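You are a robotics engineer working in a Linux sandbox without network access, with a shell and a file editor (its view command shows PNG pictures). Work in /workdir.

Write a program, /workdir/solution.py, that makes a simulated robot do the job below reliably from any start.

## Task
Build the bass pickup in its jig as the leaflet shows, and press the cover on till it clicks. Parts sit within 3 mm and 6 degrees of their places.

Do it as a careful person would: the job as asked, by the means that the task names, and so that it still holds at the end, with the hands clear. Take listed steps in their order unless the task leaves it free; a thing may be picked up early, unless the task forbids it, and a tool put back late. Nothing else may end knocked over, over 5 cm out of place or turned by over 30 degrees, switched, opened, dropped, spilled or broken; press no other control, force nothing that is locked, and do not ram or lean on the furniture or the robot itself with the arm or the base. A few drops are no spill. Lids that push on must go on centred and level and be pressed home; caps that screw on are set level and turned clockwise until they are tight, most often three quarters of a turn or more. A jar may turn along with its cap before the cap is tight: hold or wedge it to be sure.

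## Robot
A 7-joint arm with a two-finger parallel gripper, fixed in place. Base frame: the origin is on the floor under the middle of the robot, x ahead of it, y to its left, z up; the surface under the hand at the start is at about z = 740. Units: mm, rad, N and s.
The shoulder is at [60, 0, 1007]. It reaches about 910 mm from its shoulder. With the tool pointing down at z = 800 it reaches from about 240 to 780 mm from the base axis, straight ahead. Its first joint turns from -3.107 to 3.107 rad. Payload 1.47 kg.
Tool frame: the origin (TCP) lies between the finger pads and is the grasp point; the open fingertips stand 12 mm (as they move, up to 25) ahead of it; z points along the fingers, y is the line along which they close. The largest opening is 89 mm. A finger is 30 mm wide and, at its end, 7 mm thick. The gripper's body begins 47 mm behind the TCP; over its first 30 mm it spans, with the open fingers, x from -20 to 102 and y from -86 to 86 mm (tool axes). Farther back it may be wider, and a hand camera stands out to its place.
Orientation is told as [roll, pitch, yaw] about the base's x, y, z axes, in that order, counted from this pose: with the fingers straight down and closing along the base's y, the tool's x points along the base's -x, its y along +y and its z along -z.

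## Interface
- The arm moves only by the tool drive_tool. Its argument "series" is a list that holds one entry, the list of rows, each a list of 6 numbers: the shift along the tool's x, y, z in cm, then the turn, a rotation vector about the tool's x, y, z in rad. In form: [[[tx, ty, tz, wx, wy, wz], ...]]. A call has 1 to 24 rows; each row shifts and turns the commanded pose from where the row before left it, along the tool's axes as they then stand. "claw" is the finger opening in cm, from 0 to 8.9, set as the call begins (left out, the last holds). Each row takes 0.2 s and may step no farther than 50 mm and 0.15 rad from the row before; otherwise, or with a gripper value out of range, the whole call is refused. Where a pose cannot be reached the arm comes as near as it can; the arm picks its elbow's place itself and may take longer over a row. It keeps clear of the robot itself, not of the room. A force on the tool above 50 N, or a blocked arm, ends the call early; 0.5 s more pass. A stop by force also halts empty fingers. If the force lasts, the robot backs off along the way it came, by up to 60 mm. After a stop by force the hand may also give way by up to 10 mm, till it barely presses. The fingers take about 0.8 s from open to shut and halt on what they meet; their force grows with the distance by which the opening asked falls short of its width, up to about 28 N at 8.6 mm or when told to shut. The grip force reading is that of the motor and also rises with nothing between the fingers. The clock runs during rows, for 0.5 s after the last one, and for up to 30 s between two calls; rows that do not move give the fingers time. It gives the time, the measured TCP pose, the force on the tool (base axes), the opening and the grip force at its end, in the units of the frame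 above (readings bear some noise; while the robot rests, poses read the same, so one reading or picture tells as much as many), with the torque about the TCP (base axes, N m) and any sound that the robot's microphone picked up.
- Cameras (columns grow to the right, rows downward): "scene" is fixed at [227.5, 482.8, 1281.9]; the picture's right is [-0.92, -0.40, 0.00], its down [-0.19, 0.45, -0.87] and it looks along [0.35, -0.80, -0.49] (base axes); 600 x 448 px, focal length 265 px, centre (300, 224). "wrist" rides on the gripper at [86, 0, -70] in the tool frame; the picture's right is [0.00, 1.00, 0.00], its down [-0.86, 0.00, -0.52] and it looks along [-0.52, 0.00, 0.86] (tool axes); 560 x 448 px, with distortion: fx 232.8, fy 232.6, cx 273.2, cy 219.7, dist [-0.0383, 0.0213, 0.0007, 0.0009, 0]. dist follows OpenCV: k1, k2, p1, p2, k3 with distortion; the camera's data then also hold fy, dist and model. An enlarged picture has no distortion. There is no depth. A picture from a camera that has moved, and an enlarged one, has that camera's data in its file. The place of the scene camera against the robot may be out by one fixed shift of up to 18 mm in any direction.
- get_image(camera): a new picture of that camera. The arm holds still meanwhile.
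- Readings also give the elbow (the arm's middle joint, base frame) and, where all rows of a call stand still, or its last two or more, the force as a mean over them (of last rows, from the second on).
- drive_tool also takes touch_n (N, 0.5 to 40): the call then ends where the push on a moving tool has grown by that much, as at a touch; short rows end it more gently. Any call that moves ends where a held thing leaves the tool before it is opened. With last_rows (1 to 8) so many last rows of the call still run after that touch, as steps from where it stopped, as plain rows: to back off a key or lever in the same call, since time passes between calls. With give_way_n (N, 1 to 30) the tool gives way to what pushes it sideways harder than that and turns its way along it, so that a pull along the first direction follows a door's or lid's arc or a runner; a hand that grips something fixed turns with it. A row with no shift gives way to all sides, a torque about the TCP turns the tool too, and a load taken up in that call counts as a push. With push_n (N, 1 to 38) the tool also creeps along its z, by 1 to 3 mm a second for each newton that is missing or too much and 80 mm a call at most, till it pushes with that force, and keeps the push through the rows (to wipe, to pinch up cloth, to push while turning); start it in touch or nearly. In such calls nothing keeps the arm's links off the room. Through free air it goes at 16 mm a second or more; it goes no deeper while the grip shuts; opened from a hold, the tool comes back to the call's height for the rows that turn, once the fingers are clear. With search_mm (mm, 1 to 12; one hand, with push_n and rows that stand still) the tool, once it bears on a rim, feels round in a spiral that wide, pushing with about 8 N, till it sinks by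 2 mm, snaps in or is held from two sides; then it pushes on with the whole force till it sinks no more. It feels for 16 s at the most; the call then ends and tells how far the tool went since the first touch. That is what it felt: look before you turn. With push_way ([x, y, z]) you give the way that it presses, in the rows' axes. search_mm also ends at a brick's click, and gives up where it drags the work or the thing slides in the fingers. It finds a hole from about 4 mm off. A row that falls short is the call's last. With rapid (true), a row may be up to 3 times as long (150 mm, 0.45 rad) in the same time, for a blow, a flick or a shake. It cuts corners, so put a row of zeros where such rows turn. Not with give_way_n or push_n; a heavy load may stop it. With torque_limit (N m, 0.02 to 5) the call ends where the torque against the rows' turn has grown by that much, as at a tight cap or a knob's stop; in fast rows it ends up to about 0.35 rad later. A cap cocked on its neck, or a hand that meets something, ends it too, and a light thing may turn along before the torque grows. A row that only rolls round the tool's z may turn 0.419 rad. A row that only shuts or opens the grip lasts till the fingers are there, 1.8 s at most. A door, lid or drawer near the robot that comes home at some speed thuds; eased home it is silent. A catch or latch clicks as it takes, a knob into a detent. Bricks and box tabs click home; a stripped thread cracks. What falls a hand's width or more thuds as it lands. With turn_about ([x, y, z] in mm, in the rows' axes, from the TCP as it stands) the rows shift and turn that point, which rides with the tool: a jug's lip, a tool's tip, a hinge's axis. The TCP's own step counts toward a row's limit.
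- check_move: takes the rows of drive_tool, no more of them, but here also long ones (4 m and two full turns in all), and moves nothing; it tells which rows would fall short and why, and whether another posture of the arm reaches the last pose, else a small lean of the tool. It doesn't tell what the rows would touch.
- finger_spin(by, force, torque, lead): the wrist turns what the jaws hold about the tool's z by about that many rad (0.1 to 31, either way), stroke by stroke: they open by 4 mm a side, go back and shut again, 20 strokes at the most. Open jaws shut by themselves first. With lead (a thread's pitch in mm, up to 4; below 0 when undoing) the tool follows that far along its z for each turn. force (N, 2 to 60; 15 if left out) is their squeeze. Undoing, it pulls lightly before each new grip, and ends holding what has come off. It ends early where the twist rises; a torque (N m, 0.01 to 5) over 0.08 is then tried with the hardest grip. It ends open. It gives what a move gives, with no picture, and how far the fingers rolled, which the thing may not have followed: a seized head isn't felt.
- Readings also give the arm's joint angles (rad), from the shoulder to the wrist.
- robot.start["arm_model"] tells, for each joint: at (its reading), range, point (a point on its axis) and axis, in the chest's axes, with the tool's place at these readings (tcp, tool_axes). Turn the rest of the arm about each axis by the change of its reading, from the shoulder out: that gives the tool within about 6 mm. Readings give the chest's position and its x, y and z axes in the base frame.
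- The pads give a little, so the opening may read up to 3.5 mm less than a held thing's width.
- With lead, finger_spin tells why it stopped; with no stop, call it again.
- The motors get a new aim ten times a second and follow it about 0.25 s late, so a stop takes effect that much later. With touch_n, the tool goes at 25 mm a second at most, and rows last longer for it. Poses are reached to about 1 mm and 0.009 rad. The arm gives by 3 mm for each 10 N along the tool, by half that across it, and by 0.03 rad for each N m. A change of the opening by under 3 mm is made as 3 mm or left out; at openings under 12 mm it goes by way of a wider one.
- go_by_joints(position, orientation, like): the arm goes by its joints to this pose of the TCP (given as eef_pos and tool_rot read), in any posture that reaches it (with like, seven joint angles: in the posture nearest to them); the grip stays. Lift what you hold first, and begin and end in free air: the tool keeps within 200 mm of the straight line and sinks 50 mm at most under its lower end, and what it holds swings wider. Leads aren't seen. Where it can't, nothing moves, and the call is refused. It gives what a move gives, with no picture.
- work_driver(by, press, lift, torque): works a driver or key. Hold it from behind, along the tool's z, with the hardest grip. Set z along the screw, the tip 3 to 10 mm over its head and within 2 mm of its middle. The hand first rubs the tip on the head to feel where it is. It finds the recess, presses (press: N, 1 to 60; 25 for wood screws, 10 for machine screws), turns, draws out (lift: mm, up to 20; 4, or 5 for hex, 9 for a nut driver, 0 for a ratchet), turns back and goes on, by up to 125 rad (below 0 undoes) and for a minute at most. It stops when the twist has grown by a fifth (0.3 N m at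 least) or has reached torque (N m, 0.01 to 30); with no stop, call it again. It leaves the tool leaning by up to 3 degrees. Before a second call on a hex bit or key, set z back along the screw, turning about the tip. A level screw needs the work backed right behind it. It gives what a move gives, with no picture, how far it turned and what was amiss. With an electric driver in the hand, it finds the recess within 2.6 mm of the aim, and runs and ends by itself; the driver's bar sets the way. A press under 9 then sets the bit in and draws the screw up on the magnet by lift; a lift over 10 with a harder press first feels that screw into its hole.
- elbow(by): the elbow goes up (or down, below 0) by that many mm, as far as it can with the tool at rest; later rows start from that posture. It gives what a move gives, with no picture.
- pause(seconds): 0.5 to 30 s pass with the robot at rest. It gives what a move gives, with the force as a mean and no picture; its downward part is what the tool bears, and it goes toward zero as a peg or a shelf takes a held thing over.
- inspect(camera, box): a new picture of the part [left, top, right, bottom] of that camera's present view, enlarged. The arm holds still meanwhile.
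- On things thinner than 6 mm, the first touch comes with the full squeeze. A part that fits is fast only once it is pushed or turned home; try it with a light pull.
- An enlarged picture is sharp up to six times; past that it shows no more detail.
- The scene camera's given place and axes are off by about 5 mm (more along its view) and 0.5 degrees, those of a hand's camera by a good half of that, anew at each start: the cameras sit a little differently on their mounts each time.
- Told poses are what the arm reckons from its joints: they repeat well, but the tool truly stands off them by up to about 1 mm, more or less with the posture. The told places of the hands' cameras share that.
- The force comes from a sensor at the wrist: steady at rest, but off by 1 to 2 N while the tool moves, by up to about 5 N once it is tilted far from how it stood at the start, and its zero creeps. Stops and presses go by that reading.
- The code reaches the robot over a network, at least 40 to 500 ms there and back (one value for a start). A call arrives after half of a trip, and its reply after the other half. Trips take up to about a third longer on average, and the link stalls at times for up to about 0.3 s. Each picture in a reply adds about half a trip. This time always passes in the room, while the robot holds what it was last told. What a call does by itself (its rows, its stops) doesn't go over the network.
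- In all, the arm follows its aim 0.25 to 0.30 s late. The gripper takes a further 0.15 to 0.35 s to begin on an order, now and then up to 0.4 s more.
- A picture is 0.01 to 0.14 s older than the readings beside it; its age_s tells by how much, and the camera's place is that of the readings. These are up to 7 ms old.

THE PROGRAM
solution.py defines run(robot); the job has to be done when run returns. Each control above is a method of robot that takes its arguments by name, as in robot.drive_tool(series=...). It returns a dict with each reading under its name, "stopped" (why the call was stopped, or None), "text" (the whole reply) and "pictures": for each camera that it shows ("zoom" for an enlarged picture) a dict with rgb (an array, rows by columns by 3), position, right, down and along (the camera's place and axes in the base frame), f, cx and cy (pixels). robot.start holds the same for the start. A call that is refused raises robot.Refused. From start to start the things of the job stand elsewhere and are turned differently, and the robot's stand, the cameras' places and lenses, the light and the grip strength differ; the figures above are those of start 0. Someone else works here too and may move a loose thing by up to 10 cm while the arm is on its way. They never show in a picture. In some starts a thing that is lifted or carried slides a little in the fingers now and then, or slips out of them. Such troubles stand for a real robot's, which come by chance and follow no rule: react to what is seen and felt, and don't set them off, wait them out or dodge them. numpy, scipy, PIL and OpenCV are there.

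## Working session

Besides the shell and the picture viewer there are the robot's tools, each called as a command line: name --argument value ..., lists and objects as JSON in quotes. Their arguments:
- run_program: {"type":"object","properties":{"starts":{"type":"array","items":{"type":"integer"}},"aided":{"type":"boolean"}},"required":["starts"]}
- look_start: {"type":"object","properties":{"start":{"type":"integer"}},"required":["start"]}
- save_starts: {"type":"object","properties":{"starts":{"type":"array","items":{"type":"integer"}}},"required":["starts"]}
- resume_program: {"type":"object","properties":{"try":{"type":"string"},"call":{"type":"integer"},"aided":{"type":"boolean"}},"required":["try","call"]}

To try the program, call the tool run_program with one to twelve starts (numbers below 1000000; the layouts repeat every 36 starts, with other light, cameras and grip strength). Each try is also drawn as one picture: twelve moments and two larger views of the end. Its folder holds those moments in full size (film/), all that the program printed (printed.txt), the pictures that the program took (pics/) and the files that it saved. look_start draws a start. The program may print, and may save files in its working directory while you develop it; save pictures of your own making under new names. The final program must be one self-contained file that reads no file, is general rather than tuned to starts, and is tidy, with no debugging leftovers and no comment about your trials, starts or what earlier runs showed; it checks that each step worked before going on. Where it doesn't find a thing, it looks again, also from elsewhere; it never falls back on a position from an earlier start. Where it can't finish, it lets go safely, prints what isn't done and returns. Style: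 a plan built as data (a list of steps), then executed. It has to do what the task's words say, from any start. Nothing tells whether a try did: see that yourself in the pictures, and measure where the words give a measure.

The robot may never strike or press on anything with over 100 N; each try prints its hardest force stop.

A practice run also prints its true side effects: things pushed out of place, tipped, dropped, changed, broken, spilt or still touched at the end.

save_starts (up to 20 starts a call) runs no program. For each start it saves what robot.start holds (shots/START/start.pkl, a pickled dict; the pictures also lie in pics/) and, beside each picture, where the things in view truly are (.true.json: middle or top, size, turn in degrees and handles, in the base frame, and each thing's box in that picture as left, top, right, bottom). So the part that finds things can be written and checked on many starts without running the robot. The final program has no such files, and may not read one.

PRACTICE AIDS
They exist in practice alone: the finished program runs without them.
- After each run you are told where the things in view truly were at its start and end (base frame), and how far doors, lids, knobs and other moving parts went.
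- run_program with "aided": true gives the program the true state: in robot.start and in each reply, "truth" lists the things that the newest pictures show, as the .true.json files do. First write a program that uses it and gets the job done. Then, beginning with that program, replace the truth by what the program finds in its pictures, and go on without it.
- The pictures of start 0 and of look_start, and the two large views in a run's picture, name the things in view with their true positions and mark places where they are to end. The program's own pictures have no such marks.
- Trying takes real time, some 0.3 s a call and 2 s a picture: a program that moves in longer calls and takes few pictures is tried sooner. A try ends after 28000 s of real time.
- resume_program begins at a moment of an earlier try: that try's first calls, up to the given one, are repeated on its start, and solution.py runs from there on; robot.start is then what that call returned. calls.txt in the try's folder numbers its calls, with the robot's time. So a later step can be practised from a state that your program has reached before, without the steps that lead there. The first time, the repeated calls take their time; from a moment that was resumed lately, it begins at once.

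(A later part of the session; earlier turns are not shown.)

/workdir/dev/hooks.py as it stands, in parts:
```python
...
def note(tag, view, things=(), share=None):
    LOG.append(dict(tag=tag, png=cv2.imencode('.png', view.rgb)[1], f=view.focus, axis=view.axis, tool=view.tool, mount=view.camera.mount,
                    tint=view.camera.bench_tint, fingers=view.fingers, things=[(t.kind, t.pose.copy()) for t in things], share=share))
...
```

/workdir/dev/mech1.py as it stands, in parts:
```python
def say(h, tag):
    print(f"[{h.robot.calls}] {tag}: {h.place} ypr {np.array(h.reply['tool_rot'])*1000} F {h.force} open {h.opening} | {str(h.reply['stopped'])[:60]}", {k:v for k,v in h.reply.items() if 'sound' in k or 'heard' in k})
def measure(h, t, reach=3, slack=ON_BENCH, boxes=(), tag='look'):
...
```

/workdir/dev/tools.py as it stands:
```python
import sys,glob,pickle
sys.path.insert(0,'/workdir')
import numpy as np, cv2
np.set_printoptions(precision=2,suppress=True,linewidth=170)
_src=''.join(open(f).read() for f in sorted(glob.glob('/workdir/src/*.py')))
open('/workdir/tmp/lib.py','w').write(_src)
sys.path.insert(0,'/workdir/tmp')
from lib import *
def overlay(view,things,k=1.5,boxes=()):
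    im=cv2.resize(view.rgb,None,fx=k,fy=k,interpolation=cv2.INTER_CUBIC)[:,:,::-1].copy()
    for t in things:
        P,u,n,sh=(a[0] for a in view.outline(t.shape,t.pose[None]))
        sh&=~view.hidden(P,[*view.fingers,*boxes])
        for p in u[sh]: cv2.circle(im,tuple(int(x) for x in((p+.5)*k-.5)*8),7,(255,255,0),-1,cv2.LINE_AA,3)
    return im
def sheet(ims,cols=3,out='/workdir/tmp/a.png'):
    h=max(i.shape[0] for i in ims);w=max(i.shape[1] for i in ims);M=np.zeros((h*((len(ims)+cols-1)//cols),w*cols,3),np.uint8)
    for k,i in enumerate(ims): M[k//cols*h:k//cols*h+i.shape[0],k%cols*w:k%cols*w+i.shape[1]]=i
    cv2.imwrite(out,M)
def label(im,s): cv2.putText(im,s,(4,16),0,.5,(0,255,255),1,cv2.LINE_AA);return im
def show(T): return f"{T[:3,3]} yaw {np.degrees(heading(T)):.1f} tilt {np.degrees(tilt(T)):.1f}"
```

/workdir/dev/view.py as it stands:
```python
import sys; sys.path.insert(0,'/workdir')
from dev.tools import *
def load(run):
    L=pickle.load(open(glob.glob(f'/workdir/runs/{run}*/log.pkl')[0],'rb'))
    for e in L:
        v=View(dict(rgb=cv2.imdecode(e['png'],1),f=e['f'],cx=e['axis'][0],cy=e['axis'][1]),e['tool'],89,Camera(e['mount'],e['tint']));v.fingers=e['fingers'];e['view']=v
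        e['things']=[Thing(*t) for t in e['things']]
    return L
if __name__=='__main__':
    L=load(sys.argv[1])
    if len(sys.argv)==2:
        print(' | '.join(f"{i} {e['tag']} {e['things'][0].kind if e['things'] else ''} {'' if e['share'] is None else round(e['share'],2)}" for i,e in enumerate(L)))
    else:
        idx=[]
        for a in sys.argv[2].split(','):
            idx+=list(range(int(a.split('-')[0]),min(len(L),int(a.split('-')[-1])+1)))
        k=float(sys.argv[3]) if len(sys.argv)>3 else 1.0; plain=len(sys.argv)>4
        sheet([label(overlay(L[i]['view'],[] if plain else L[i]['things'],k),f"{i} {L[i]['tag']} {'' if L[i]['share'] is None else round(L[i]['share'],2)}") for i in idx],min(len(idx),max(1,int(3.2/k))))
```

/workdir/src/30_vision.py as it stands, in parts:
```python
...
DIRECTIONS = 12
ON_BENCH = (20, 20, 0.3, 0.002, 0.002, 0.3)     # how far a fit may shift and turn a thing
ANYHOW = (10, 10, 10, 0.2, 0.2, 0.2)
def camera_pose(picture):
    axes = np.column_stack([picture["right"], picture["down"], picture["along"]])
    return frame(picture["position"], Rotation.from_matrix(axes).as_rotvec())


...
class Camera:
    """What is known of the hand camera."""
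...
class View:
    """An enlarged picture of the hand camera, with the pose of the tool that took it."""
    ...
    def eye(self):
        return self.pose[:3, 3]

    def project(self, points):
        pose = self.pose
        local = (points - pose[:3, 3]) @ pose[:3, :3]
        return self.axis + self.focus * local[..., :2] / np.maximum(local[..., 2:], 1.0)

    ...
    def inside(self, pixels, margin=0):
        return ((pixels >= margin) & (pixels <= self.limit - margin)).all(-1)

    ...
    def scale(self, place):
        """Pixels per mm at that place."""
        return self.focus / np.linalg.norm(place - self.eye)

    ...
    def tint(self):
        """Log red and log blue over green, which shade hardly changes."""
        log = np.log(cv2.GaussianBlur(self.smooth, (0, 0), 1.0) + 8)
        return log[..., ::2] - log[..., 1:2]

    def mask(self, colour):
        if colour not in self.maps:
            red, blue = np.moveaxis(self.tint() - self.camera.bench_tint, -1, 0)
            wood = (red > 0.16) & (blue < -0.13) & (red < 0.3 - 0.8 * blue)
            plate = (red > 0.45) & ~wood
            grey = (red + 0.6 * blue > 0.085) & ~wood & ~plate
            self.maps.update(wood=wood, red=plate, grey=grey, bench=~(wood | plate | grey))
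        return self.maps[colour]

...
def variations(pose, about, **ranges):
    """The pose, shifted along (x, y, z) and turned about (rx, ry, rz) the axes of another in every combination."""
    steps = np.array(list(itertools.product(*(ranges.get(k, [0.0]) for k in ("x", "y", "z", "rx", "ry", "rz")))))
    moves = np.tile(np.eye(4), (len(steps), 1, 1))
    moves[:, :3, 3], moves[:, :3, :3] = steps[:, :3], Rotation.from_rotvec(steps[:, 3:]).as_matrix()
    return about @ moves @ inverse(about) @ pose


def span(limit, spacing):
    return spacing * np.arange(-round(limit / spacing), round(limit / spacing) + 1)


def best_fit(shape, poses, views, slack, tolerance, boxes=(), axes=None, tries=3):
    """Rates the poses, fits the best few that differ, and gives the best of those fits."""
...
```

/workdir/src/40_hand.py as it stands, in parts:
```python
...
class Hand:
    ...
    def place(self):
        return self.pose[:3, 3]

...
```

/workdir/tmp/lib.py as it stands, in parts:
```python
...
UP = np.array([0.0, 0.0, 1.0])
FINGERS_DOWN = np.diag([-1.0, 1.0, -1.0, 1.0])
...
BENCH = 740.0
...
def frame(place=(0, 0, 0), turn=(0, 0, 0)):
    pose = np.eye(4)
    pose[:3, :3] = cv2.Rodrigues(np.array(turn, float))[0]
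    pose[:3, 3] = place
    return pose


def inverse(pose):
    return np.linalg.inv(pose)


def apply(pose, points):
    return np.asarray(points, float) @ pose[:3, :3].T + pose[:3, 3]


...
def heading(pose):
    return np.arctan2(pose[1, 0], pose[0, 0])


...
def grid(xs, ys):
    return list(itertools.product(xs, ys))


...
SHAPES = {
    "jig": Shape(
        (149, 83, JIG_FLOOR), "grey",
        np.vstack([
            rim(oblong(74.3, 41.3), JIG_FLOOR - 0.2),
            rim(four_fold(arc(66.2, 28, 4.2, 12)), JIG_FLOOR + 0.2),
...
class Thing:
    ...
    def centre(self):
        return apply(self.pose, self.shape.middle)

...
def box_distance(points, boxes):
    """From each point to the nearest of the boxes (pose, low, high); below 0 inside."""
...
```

run_program --starts '[6]' --aided true

```text
start 6: the program ran to its end; ended at 442 s after 205 calls; force stops 0; side effects: none; picture: runs/013_start6/film.png
truly, at the start (base frame, mm): pickup base plate middle [368.0, -178.0, 751.0], turned 12.0 degrees; ceramic bar magnet middle [419.0, 52.0, 744.0], turned -106.0 degrees; wound bass coil middle [603.0, -291.0, 746.0], turned 68.0 degrees; wound bass coil middle [675.0, -281.0, 746.0], turned -87.0 degrees; steel pole piece middle [469.0, -107.0, 751.0], turned 40.0 degrees; steel pole piece middle [715.0, -37.0, 751.0], turned -81.0 degrees; steel pole piece middle [630.0, -112.0, 751.0], turned -29.0 degrees; steel pole piece middle [691.0, 169.0, 751.0], turned -179.0 degrees; steel pole piece middle [374.0, -44.0, 751.0], turned 141.0 degrees; steel pole piece middle [578.0, -171.0, 751.0], turned 65.0 degrees; steel pole piece middle [314.0, 55.0, 751.0], turned 13.0 degrees; steel pole piece middle [696.0, -88.0, 751.0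], turned 119.0 degrees; bass pickup cover middle [666.0, 68.0, 751.0], turned 167.0 degrees; plate rest middle [482.0, -210.0, 745.0], turned -90.0 degrees
truly, at the end (base frame, mm): pickup base plate middle [548.0, -50.0, 767.0], turned 90.0 degrees; wound bass coil middle [559.0, -50.0, 772.0], turned 90.0 degrees; wound bass coil middle [536.0, -50.0, 772.0], turned -90.0 degrees; steel pole piece middle [560.0, -79.0, 771.0], turned 47.0 degrees; steel pole piece middle [560.0, -60.0, 771.0], turned -75.0 degrees; steel pole piece middle [560.0, -41.0, 771.0], turned -32.0 degrees; steel pole piece middle [560.0, -21.0, 771.0], turned -179.0 degrees; steel pole piece middle [536.0, -78.0, 771.0], turned 134.0 degrees; steel pole piece middle [536.0, -59.0, 771.0], turned 71.0 degrees; steel pole piece middle [536.0, -41.0, 771.0], turned 19.0 degrees; steel pole piece middle [536.0, -22.0, 771.0], turned 118.0 degrees; bass pickup cover middle [548.0, -50.0, 771.0], turned 89.0 degrees; plate rest middle [482.0, -210.0, 745.0], turned -90.0 degrees; pole piece stand middle [507.0, 135.0, 748.0], turned -90.0 degrees; pickup leaflet middle [858.0, -106.0, 873.0], turned -97.0 degrees
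up: [535.6  -22.1  849.56] ypr [  -2.  -17. 1565.] F [ 0.5  0.1 -0.3] open 17.2 | None {}
  placed pole [535.61 -21.15 759.83] yaw 89.9 tilt 0.2 0.59
  against goal [ 0.39  0.03 -0.17] [-2.47  1.51 -0.04]
  look cover [665.17  67.9  739.77] yaw 166.8 tilt 0.0 0.98
[186] down: [665.3   68.2  772.26] ypr [  -3.    4. 2909.] F [0.3 0.1 0.1] open 62.4 | None {}
[187] grip: [665.4   68.2  772.46] ypr [  -3.    6. 2909.] F [0.41 0.06 0.07] open 52.4 | None {}
[188] lift: [665.1   68.1  811.96] ypr [  -3.    4. 2909.] F [ 0.8  0.3 -0.7] open 52.4 | None {}
  hold [-0.35  0.   32.68] -> [-0.16  0.04 32.56] [ 2.29 -2.99 -2.53] 0.9
  target coil [0.21 0.49 0.  ] [-0.01  0.02  1.84] 0.07
  target coil [0.11 0.29 0.  ] [-0.    0.01  0.91] 0.1
[192] touch: [547.1  -49.3  793.96] ypr [  -3.    0. 1571.] F [0.1 0.2 0.2] open 52.4 | stopped in row 20: the force on the tool changed by as much  {}
  left [0.22 0.47 1.4 ]
[193] search: [547.4  -49.   793.56] ypr [  -7.    7. 1555.] F [-2.63  0.23  7.76] open 52.4 | None {}
  left [0.52 0.77 1.  ]
[194] let go: [547.4  -48.9  793.86] ypr [  -5.    5. 1554.] F [0.25 0.25 0.23] open 60.8 | None {}
[195] up: [545.   -47.7  834.26] ypr [  -5.    5. 1567.] F [0.4 0.2 0.1] open 60.8 | None {}
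  placed cover [547.19 -48.97 761.08] yaw 88.9 tilt 0.2 0.97
  against goal [0.28 0.74 1.08] [  3.28  -0.05 -18.33]
[199] on cover: [547.5  -49.7  807.46] ypr [  -2.   -2. 1576.] F [-0.1  0.1  0.9] open 37.6 | stopped in row 8: the force on the tool changed by as much a {}
[200] push 10: [548.4  -49.8  806.66] ypr [  -2.   -2. 1576.] F [-3.1   0.33  9.42] open 38.4 | None {}
09]
elbow: [195.0, -50.1, 1268.0]
joints allow a turn about the tool's z of: [1.571, -5.236]
chest position: [-0.2, -0.1, 1007.0]
chest axes: [[1.0, 0.0, 0.0003], [0.0, 1.0, 0.0], [-0.0003, 0.0, 1.0]]
[201] push 20: [549.1  -49.5  805.56] ypr [  -7.    2. 1578.] F [-5.56  0.44 16.77] open 38.0 | None {'heard': 'snap'}
194.9, -49.9, 1267.0]
joints allow a turn about the tool's z of: [1.571, -5.236]
chest position: [-0.3, -0.1, 1007.0]
chest axes: [[1.0, 0.0, 0.0004], [0.0, 1.0, 0.0], [-0.0004, 0.0, 1.0]]
heard: snap
[202] push 30: [549.6  -49.6  805.76] ypr [  -2.    4. 1578.] F [-8.5   0.98 27.19] open 36.4 | None {}
bow: [197.0, -50.0, 1267.0]
joints allow a turn about the tool's z of: [1.571, -5.236]
chest position: [-0.7, 0.1, 1007.0]
chest axes: [[1.0, 0.0, 0.0008], [0.0, 1.0, -0.0001], [-0.0008, 0.0001, 1.0]]
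  look cover [546.81 -49.37 760.01] yaw 88.9 tilt 0.2 0.96
```

```bash
cd /workdir && cat runs/013_start6/printed.txt | cut -c1-125 | grep "rise\|calib\|hold\|touch:\|search\|left\|against\|target" | sed 's/ypr.*F/F/' | head -90; N=$(python3 dev/view.py 013 | tr '|' '\n' | wc -l); python3 dev/view.py 013 15,16,18,19,39,40,42,43,44
```

```text
rise 0.3586398650021465
calibration [-1.   -1.18 -6.86 -0.34 -0.21  1.08  1.59 -0.73 -0.22] [0.42 0.18 0.3  0.4  0.41]
  hold [ 1.03  0.   22.39] -> [ 0.59  0.03 22.02] [-1.12  3.51  1.59] 0.83
  target jig [-0.08  0.05  0.2 ] [ 0.25  3.2  -0.26] 0.83
[32] touch: [546.9  -48.   781.26] F [ 0.  -0.2  0.4] open 54.0 | stopped in row 7: the force on the 
  left [0.12 0.9  3.24]
[33] search: [546.5  -49.3  778.46] F [1.03 1.04 7.41] open 54.0 | None {}
  left [-0.28 -0.4   0.44]
  against goal [ 0.19 -0.29  0.3 ] [1.18 3.01 2.02]
  hold [ 0.29  0.   28.69] -> [ 0.09  0.06 28.7 ] [-0.03 -0.21 -1.04] 0.67
  target plate [0.17 0.13 0.46] [-0.02  0.79  2.31] 0.8
[46] touch: [546.9  -49.7  786.46] F [0.  0.  0.5] open 12.0 | stopped in row 9: the force on the too
  left [-0.08 -0.09 -0.24]
  against goal [-0.14  0.18 -0.78] [ 3.   -3.94 -3.86]
  hold [-0.16  0.   31.12] -> [-0.01  0.06 30.98] [2.7  0.82 0.81] 0.93
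  target plate [-0.19 -0.24  0.23] [-0.13  0.43 -1.  ] 0.69
[59] touch: [560.2  -50.3  808.96] F [ 0.  -0.2  0.4] open 22.0 | stopped in row 5: the force on the 
  left [ 1.56 -0.54 11.98]
[60] search: [558.6  -50.4  797.26] F [-0.72  0.69  5.76] open 22.0 | stopped in row 2: it sank and b
  left [-0.04 -0.64  0.28]
  against goal [ 0.29 -0.9   0.41] [7.58 3.13 1.36]
  hold [ 0.11  0.   30.25] -> [-0.1   0.04 30.31] [-0.62  0.73  3.99] 0.88
  target plate [-0.01 -0.45  0.1 ] [0.   0.27 0.72] 0.47
[73] touch: [535.8  -50.1  804.06] F [-0.4 -0.2  1. ] open 22.0 | stopped in row 9: the force on the 
  left [ 0.58 -0.29  7.75]
[74] search: [534.4  -49.1  803.36] F [-0.04 -1.78  7.22] open 22.0 | None {}
  left [-0.82  0.71  7.05]
  against goal [0.05 0.51 0.75] [5.84 5.65 5.77]
  hold [ 0.39  0.   38.13] -> [ 0.39  0.27 38.14] [14.2  13.15 -0.07] 0.78
  target coil [-0.26  0.36  0.03] [-0.02 -0.11  4.89] 0.42
[87] touch: [558.8  -77.8  804.26] F [ 0.1 -0.1  0.3] open 9.2 | stopped in row 15: the force on the 
  left [0.46 0.54 6.12]
  against goal [-0.07  0.17  0.09] [5.58 4.43 0.38]
  hold [ 0.01  0.   38.52] -> [ 0.22  0.38 38.47] [16.52  8.71  0.03] 0.74
  target coil [-0.85  0.97  0.03] [0.02 0.06 6.72] 0.88
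[100] touch: [558.5  -59.6  804.06] F [ 0.  -0.2  0.3] open 9.2 | stopped in row 15: the force on the
  left [ 0.1  -0.26  5.59]
  against goal [-0.45  0.01  0.39] [ 6.01 -1.42  0.33]
  hold [-0.72  0.   37.33] -> [-0.75  0.07 37.39] [-1.31 15.3   0.06] 0.63
  target coil [-0.81  0.46  0.06] [0.04 0.1  3.57] 0.67
[113] touch: [559.4  -41.7  804.06] F [0.1 0.  0.7] open 9.6 | stopped in row 15: the force on the to
  left [ 0.6  -0.15  6.69]
  against goal [ 0.48 -0.25  0.14] [5.11 4.37 0.3 ]
  hold [-0.54  0.   39.39] -> [-0.54  0.32 39.48] [ 7.04 15.29  0.18] 0.73
  target coil [-0.35  0.63  0.09] [ 0.04 -0.14 -2.45] 0.67
[126] touch: [559.   -21.6  805.06] F [ 0.1  0.  -0.1] open 9.6 | None {}
  left [0.25 0.77 5.59]
  against goal [0.06 0.57 0.32] [8.44 2.48 0.16]
  hold [-0.57  0.   39.09] -> [-0.7   0.25 39.08] [10.51 15.59 -0.08] 0.77
  target coil [-0.51 -0.45 -0.04] [-0.1   0.18 18.46] 0.37
[139] touch: [535.1  -80.2  804.86] F [ 0.1  0.  -0.4] open 9.2 | None {}
  left [ 0.15 -0.71  5.8 ]
  against goal [ 0.39 -0.39  0.13] [-1.38  1.42  0.06]
  hold [-0.96  0.   38.42] -> [-1.15  0.13 38.38] [ 2.06 11.    0.07] 0.68
  target coil [ 0.07 -0.12 -0.06] [-0.01  0.09 -5.43] 0.48
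[152] touch: [534.8  -59.8  804.16] F [0.5 0.2 0.2] open 9.6 | None {}
  left [-0.4   0.96  5.8 ]
  against goal [-0.29  0.94  0.04] [ 0.27  0.27 -0.09]
  hold [-0.38  0.   37.99] -> [-0.48  0.07 37.9 ] [-2.07 11.83  0.07] 0.79
  target coil [-0.16 -0.17 -0.11] [ 0.03  0.49 -5.7 ] 0.65
[165] touch: [535.3  -41.4  816.16] F [ 0.2  0.3 -0.4] open 9.2 | stopped in row 7: the force on the 
  left [-0.03 -0.29 18.27]
[166] search: [535.8  -42.4  804.06] F [-0.73  0.61  7.33] open 9.2 | None {}
  left [ 0.47 -1.29  6.17]
  against goal [ 0.28 -0.84  0.04] [4.68 3.95 0.19]
  hold [-0.05  0.   37.97] -> [-0.35  0.15 38.06] [ 3.44 14.19  0.1 ] 0.7
  target coil [ 0.27 -0.06  0.  ] [ 0.04 -0.02 -6.38] 0.48
[179] touch: [535.4  -22.2  804.16] F [0.4 0.1 0.6] open 9.6 | stopped in row 15: the force on the to
  left [ 0.16 -0.13  6.1 ]
  against goal [ 0.39  0.03 -0.17] [-2.47  1.51 -0.04]
  hold [-0.35  0.   32.68] -> [-0.16  0.04 32.56] [ 2.29 -2.99 -2.53] 0.9
  target coil [0.21 0.49 0.  ] [-0.01  0.02  1.84] 0.07
  target coil [0.11 0.29 0.  ] [-0.    0.01  0.91] 0.1
[192] touch: [547.1  -49.3  793.96] F [0.1 0.2 0.2] open 52.4 | stopped in row 20: the force on the t
  left [0.22 0.47 1.4 ]
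[193] search: [547.4  -49.   793.56] F [-2.63  0.23  7.76] open 52.4 | None {}
  left [0.52 0.77 1.  ]
  against goal [0.28 0.74 1.08] [  3.28  -0.05 -18.33]
```

View /workdir/tmp/a.png

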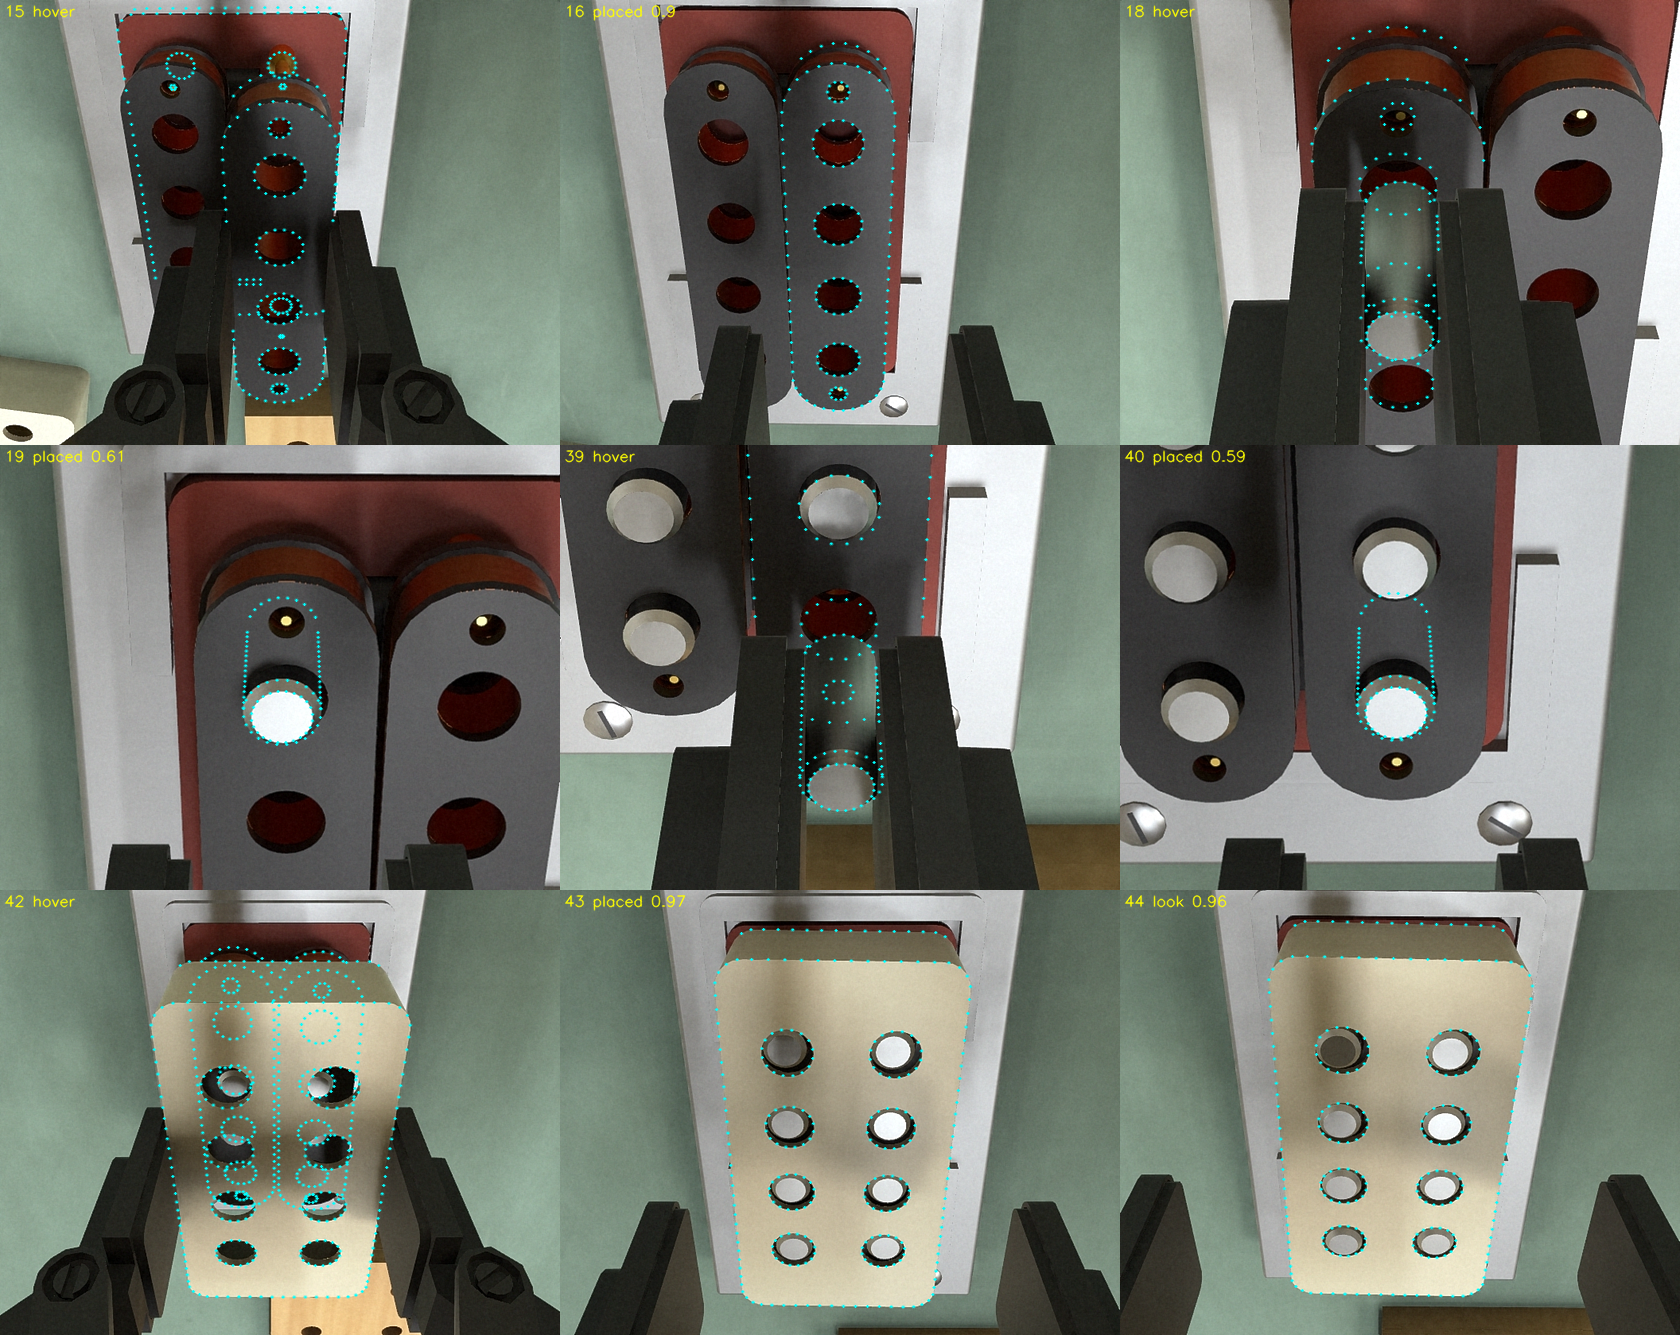

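```bash
cd /workdir && cat > tmp/t.py <<'E'
import sys; sys.path.insert(0,'/workdir')
from dev.tools import *
L=pickle.load(open('runs/008_start19/log.pkl','rb'))
ims=[label(cv2.resize(cv2.imdecode(c['rgb'],1)[:,:,::-1].copy(),None,fx=.8,fy=.8,interpolation=cv2.INTER_AREA),str(c['position'])) for t,c,_ in L[1:17]]
sheet(ims,4)
E
python3 tmp/t.py
```

```text
(no output)
```

View /workdir/tmp/a.png

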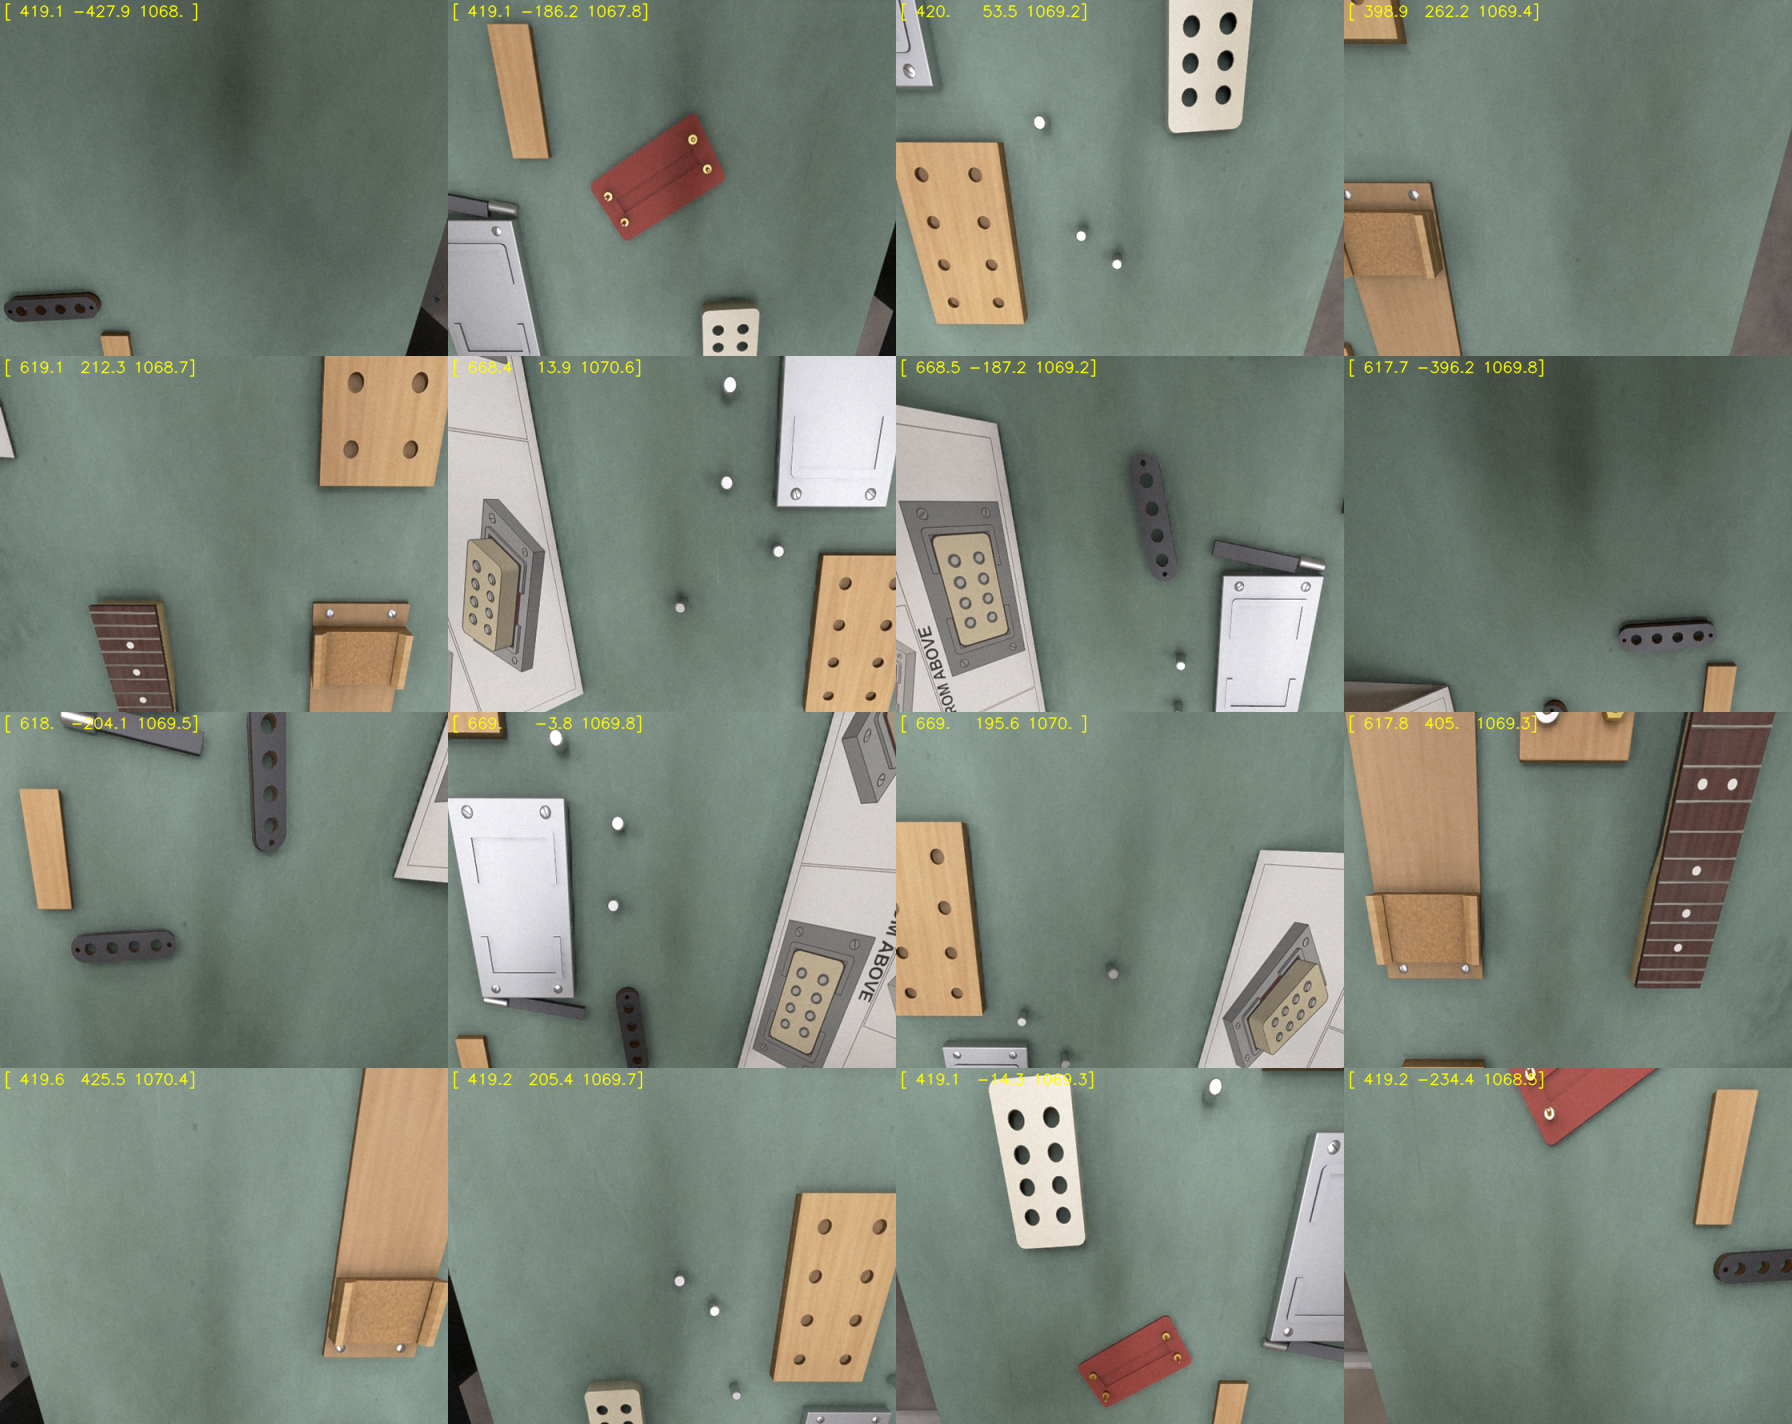

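```bash
cd /workdir && cat > src/35_finding.py <<'E'


# ---------------------------------------------------------------- finding things

CELL = 2.0
CELLS = np.stack(np.meshgrid(np.arange(220, 960, CELL), np.arange(-540, 540, CELL), indexing="ij"), -1)
SURE, LIKELY = 0.72, 0.55       # shares of the outline


def resting(shape, places, turns, lift=0.0):
    """Poses for each of the turns about the shape's middle, over each of the places, just touching the bench."""
    axes = turns.as_matrix().reshape(-1, 3, 3)
    origins = -axes @ shape.middle
    origins[:, 2] = BENCH + lift - (axes[:, 2] @ shape.skin[::3].T).min(1)
    poses = np.tile(np.eye(4), (len(places), len(axes), 1, 1))
    poses[..., :3, :3], poses[..., :3, 3] = axes, origins
    poses[..., :2, 3] += np.array(places)[:, None]
    return poses.reshape(-1, 4, 4)


def turns(rolls=(0,), pitches=(0,), yaws=(0,)):
    return Rotation.from_euler("xyz", list(itertools.product(rolls, pitches, yaws)))


def around(place, reach, spacing):
    return np.array(grid(span(reach, spacing), span(reach, spacing))) + place[:2]


def best_views(thing, views, count=3):
    """The nearest of the views that show most of the thing."""
    skin = thing.skin()[::5]
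    shares = [view.inside(view.project(skin), 4).mean() for view in views]
    order = sorted(range(len(views)), key=lambda i: 0.2 / views[i].scale(thing.centre) - shares[i])
    return [views[i] for i in order[:count] if shares[i] > 0.3]


def locate_level(thing, views, boxes=(), reach=4.0):
    """Fits a thing that stands level near its present pose."""
    spacing = max(1.0, reach / 4)
    guesses = variations(thing.pose, thing.pose, x=span(reach, spacing), y=span(reach, spacing),
                         rz=span(0 if thing.shape.round else 0.08, 0.027))
    return best_fit(thing.shape, guesses, views, LEVEL, spacing + 0.3, boxes, tries=2)


def locate_anyhow(thing, views, boxes=(), lifts=(0.0,)):
    """Fits a thing that may lean on something or lie on its side."""
    shape, yaws = thing.shape, heading(thing.pose) + span(0.1, 0.05)
    if shape.round:
        places, tolerance = around(thing.centre, 10, 2), 1.5
        ways = [turns(), turns((0,), (0.25, 0.5, 0.75, 1.0, 1.3), span(3.0, 0.33)), turns((0,), (np.pi / 2,), span(1.5, 0.17))]
    else:
        places, tolerance = around(thing.centre, 9, 3), 2.5
        ways = [turns(span(0.3, 0.1), span(0.28, 0.07), yaws), turns((np.pi / 2, -np.pi / 2), (0,), yaws)]
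    guesses = (np.vstack([resting(shape, places, way, lift) for lift in lifts]) for way in ways)
    return max((best_fit(shape, poses, views, ANYHOW, tolerance, boxes) for poses in guesses), key=lambda f: f[1])


class Ground:
    """The bench as seen from above, put together from several views."""

    def __init__(self, views):
        self.views, self.known = views, []
        self.open = [np.ones(view.rgb.shape[:2], np.uint8) for view in views]     # pixels that no known thing covers

    def add(self, thing):
        self.known.append(thing)
        for view, pixels in zip(self.views, self.open):
            for pose, low, high in thing.boxes():
                corners = list(itertools.product(*zip(np.subtract(low, 2), np.add(high, (2, 2, 1)))))
                cv2.fillConvexPoly(pixels, cv2.convexHull(np.int32(np.rint(view.project(apply(pose, corners))))), 0)

    def boxes(self):
        return [box for thing in self.known for box in thing.boxes()]

    def shows(self, height, *colours):
        """For each colour and cell, the share of the views that show it at that height over the bench."""
        counts, seen = np.zeros((len(colours), *CELLS.shape[:2]), np.float32), 0
        corners = np.array(grid((0, 50), (0, 50)))
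        for view, pixels in zip(self.views, self.open):
            places = np.column_stack([CELLS[0, 0] + CELL * corners[:, ::-1], np.full(4, BENCH + height)])
            local = apply(inverse(view.pose), places)
            warp = cv2.getPerspectiveTransform(np.float32(corners), np.float32(view.axis + view.focus * local[:, :2] / local[:, 2:]))
            layers = [cv2.warpPerspective(np.float32(layer), warp, CELLS.shape[1::-1], flags=cv2.WARP_INVERSE_MAP | cv2.INTER_LINEAR)
                      for layer in (pixels, *(pixels * view.mask(colour) for colour in colours))]
            seen, counts = seen + layers[0], counts + layers[1:]
        return counts / np.maximum(seen, 0.9)

    def guesses(self, kind, count):
        """Level poses where the kind's colour has about its outline, the best first."""
        shape = SHAPES[kind]
        half = np.array(shape.size[:2]) / 2
        inner, outer = self.shows(shape.size[2], shape.colour, "other") ** 2
        ticks = span(np.hypot(*half) + 7, CELL)
        offsets = np.stack(np.meshgrid(ticks, ticks, indexing="ij"), -1)
        yaws, scores = [0.0] if shape.round else np.arange(0, np.pi, 0.1), []
        for yaw in yaws:
            local = offsets @ frame(turn=yaw * UP)[:2, :2]
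            beyond = np.linalg.norm(local, axis=2) - half[0] if shape.round else (np.abs(local) - half).max(2)
            body, ring = np.float32(beyond < -1), np.float32(abs(beyond - 4.5) < 2.5)
            scores.append(cv2.filter2D(inner, -1, body / body.sum()) - 0.8 * cv2.filter2D(outer, -1, ring / ring.sum()))
        score, way = np.max(scores, 0), np.argmax(scores, 0)
        for _ in range(count):
            best = np.unravel_index(score.argmax(), score.shape)
            if score[best] < 0.3:
                return
            yield Thing(kind, frame((*CELLS[best], BENCH), yaws[way[best]] * UP))
            score[np.linalg.norm(CELLS - CELLS[best], axis=2) < max(half[1], 8)] = 0

    def find(self, kind, count, reach=4.0):
        """Adds up to that many things of the kind."""
        doubtful, found = [], []
        for thing in self.guesses(kind, count + 5) if count else ():
            views = best_views(thing, self.views)
            if not views or box_distance(thing.centre[None], [box for t in found for box in t.boxes()])[0] < 3:
                continue
            thing.pose, share = locate_level(thing, views, self.boxes(), reach)
            note("guess", views[0], [thing], share)
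            if share < SURE:
                doubtful.append((share, thing, views[:2]))
                continue
            found.append(thing)
            self.add(thing)
            if len(found) == count:
                return found
        for _, thing, views in sorted(doubtful, key=lambda d: -d[0])[:count - len(found) + 1]:
            if len(found) < count and not thing.shape.round:
                thing.pose, share = locate_anyhow(thing, views, self.boxes())
                note("anyhow", views[0], [thing], share)
                if share > LIKELY:
                    found.append(thing)
                    self.add(thing)
        return found

    def remainder(self):
        """The cells that show something unknown, and those that show bare bench."""
        other = np.maximum(*(self.shows(height, "other")[0] for height in (6, 18)))
        return ndimage.binary_opening(other > 0.6, np.ones((2, 2))), self.shows(0, "bench")[0] > 0.5
E
python3 - <<'E'
from dev.sub import sub
f='src/30_vision.py'
sub(f,"ON_BENCH = (","LEVEL = (")
sub(f,"0.002, 0.002, 0.3)     # how far","0.002, 0.002, 0.3)        # how far")
sub(f,"""self.maps.update(wood=wood, red=plate, grey=grey, bench=~(wood | plate | grey))""","""other = wood | plate | grey
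            self.maps.update(wood=wood, red=plate, grey=grey, other=other, bench=~other)""")
sub('dev/mech1.py','ON_BENCH','LEVEL',0)
E
sed -i 's#^_src=.*#_src="".join(open(f).read() for f in sorted(glob.glob("/workdir/src/*.py")))+"\\nNOTES=[]\\ndef note(tag,view,things=(),share=None): NOTES.append((tag,view,[Thing(t.kind,t.pose.copy()) for t in things],share))\\n"#' dev/tools.py
cat > tmp/t.py <<'E'
import sys; sys.path.insert(0,'/workdir')
from dev.tools import *
import time
ims=[]
for st in (4,12,19):
    L=pickle.load(open(f'runs/008_start{st}/log.pkl','rb'))
    s=L[0][1]
    tool0=frame(s["eef_pos"], Rotation.from_euler("xyz", s["tool_rot"]).as_rotvec()) @ FINGERS_DOWN
    told=inverse(tool0)@camera_pose(L[0][2]);cam=Camera(told)
    V=[View({**c,'rgb':cv2.imdecode(c['rgb'],1)},camera_pose(c)@inverse(told),89,cam) for t,c,_ in L[1:17]]
    cam.bench_tint=np.median([v.tint()[::8,::8].reshape(-1,2) for v in V],(0,1))
    g=Ground(V);NOTES.clear()
    for k,n in dict(jig=1,stand=1,cover=1,plate=1,rest=1,coil=2,magnet=1,pole=8).items():
        t=time.time();f=g.find(k,n)
        print(st,k,len(f),round(time.time()-t,1),[(n[0][0],round(n[3],2)) for n in NOTES]);NOTES.clear()
    r,b=g.remainder()
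    im=np.zeros((*r.shape,3),np.uint8);im[b]=(40,90,40);im[r]=255
    for t in g.known:
        for p in t.skin(): im[tuple(np.int32((p[:2]-CELLS[0,0])/CELL+.5))]=(0,150,255)
    ims.append(im[::-1,::-1])
sheet(ims)
E
python3 tmp/t.py
```

```text
4 jig 1 5.8 [('g', np.float64(0.64)), ('g', np.float64(0.26)), ('g', np.float64(0.32)), ('g', np.float64(0.39)), ('g', np.float64(0.33)), ('g', np.float64(0.26)), ('a', np.float64(0.57))]
4 stand 1 5.7 [('g', np.float64(0.56)), ('g', np.float64(0.45)), ('g', np.float64(0.34)), ('g', np.float64(0.3)), ('g', np.float64(0.52)), ('g', np.float64(0.27)), ('a', np.float64(0.64))]
4 cover 0 8.7 [('g', np.float64(0.48)), ('g', np.float64(0.41)), ('g', np.float64(0.42)), ('g', np.float64(0.16)), ('g', np.float64(0.18)), ('g', np.float64(0.21)), ('a', np.float64(0.48)), ('a', np.float64(0.41))]
4 plate 1 5.9 [('g', np.float64(0.55)), ('g', np.float64(0.19)), ('g', np.float64(0.19)), ('a', np.float64(0.79))]
4 rest 1 12.3 [('g', np.float64(0.64)), ('g', np.float64(0.46)), ('g', np.float64(0.48)), ('g', np.float64(0.2)), ('g', np.float64(0.56)), ('g', np.float64(0.31)), ('a', np.float64(0.72))]
4 coil 1 20.5 [('g', np.float64(0.66)), ('g', np.float64(0.61)), ('g', np.float64(0.36)), ('g', np.float64(0.32)), ('g', np.float64(0.4)), ('g', np.float64(0.33)), ('g', np.float64(0.27)), ('a', np.float64(0.69)), ('a', np.float64(0.54)), ('a', np.float64(0.51))]
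4 magnet 1 1.7 [('g', np.float64(0.69)), ('g', np.float64(0.73))]
4 pole 0 2.6 [('g', np.float64(0.43)), ('g', np.float64(0.43)), ('g', np.float64(0.41)), ('g', np.float64(0.55)), ('g', np.float64(0.5)), ('g', np.float64(0.44)), ('g', np.float64(0.51)), ('g', np.float64(0.01)), ('g', np.float64(0.57)), ('g', np.float64(0.43)), ('g', np.float64(0.02)), ('g', np.float64(0.46)), ('g', np.float64(0.26))]
12 jig 1 6.6 [('g', np.float64(0.68)), ('g', np.float64(0.32)), ('g', np.float64(0.31)), ('g', np.float64(0.35)), ('g', np.float64(0.37)), ('g', np.float64(0.28)), ('a', np.float64(0.62))]
12 stand 1 6.0 [('g', np.float64(0.69)), ('g', np.float64(0.52)), ('g', np.float64(0.4)), ('g', np.float64(0.36)), ('g', np.float64(0.56)), ('g', np.float64(0.32)), ('a', np.float64(0.78))]
12 cover 1 6.3 [('g', np.float64(0.48)), ('g', np.float64(0.48)), ('g', np.float64(0.48)), ('g', np.float64(0.17)), ('g', np.float64(0.29)), ('g', np.float64(0.35)), ('a', np.float64(0.59))]
12 plate 1 5.9 [('g', np.float64(0.65)), ('g', np.float64(0.18)), ('g', np.float64(0.17)), ('a', np.float64(0.68))]
12 rest 1 14.0 [('g', np.float64(0.61)), ('g', np.float64(0.49)), ('g', np.float64(0.21)), ('g', np.float64(0.46)), ('g', np.float64(0.66)), ('g', np.float64(0.42)), ('a', np.float64(0.62))]
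12 coil 2 17.1 [('g', np.float64(0.6)), ('g', np.float64(0.68)), ('g', np.float64(0.27)), ('g', np.float64(0.36)), ('g', np.float64(0.36)), ('g', np.float64(0.27)), ('g', np.float64(0.25)), ('a', np.float64(0.66)), ('a', np.float64(0.64))]
12 magnet 1 13.5 [('g', np.float64(0.66)), ('g', np.float64(0.36)), ('g', np.float64(0.54)), ('g', np.float64(0.62)), ('g', np.float64(0.3)), ('g', np.float64(0.34)), ('a', np.float64(0.62))]
12 pole 0 1.9 [('g', np.float64(0.48)), ('g', np.float64(0.51)), ('g', np.float64(0.55)), ('g', np.float64(0.58)), ('g', np.float64(0.58)), ('g', np.float64(0.53)), ('g', np.float64(0.27)), ('g', np.float64(0.06)), ('g', np.float64(0.33)), ('g', np.float64(0.54)), ('g', np.float64(0.58)), ('g', np.float64(0.08)), ('g', np.float64(0.48))]
19 jig 1 1.9 [('g', np.float64(0.74))]
19 stand 1 1.7 [('g', np.float64(0.74))]
19 cover 1 6.1 [('g', np.float64(0.61)), ('g', np.float64(0.35)), ('g', np.float64(0.12)), ('g', np.float64(0.1)), ('g', np.float64(0.41)), ('g', np.float64(0.11)), ('a', np.float64(0.67))]
19 plate 1 5.4 [('g', np.float64(0.64)), ('g', np.float64(0.2)), ('g', np.float64(0.22)), ('a', np.float64(0.8))]
19 rest 1 7.7 [('g', np.float64(0.48)), ('g', np.float64(0.5)), ('g', np.float64(0.48)), ('g', np.float64(0.45)), ('g', np.float64(0.38)), ('g', np.float64(0.36)), ('a', np.float64(0.88))]
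19 coil 1 18.1 [('g', np.float64(0.16)), ('g', np.float64(0.25)), ('g', np.float64(0.23)), ('g', np.float64(0.21)), ('g', np.float64(0.67)), ('g', np.float64(0.18)), ('g', np.float64(0.31)), ('a', np.float64(0.77)), ('a', np.float64(0.4)), ('a', np.float64(0.35))]
19 magnet 1 12.3 [('g', np.float64(0.67)), ('g', np.float64(0.5)), ('g', np.float64(0.57)), ('g', np.float64(0.48)), ('g', np.float64(0.35)), ('g', np.float64(0.44)), ('a', np.float64(0.87))]
19 pole 0 2.6 [('g', np.float64(0.49)), ('g', np.float64(0.53)), ('g', np.float64(0.55)), ('g', np.float64(0.49)), ('g', np.float64(0.47)), ('g', np.float64(0.56)), ('g', np.float64(0.55)), ('g', np.float64(0.36)), ('g', np.float64(0.17)), ('g', np.float64(0.11)), ('g', np.float64(0.12)), ('g', np.float64(0.17)), ('g', np.float64(0.0))]
```

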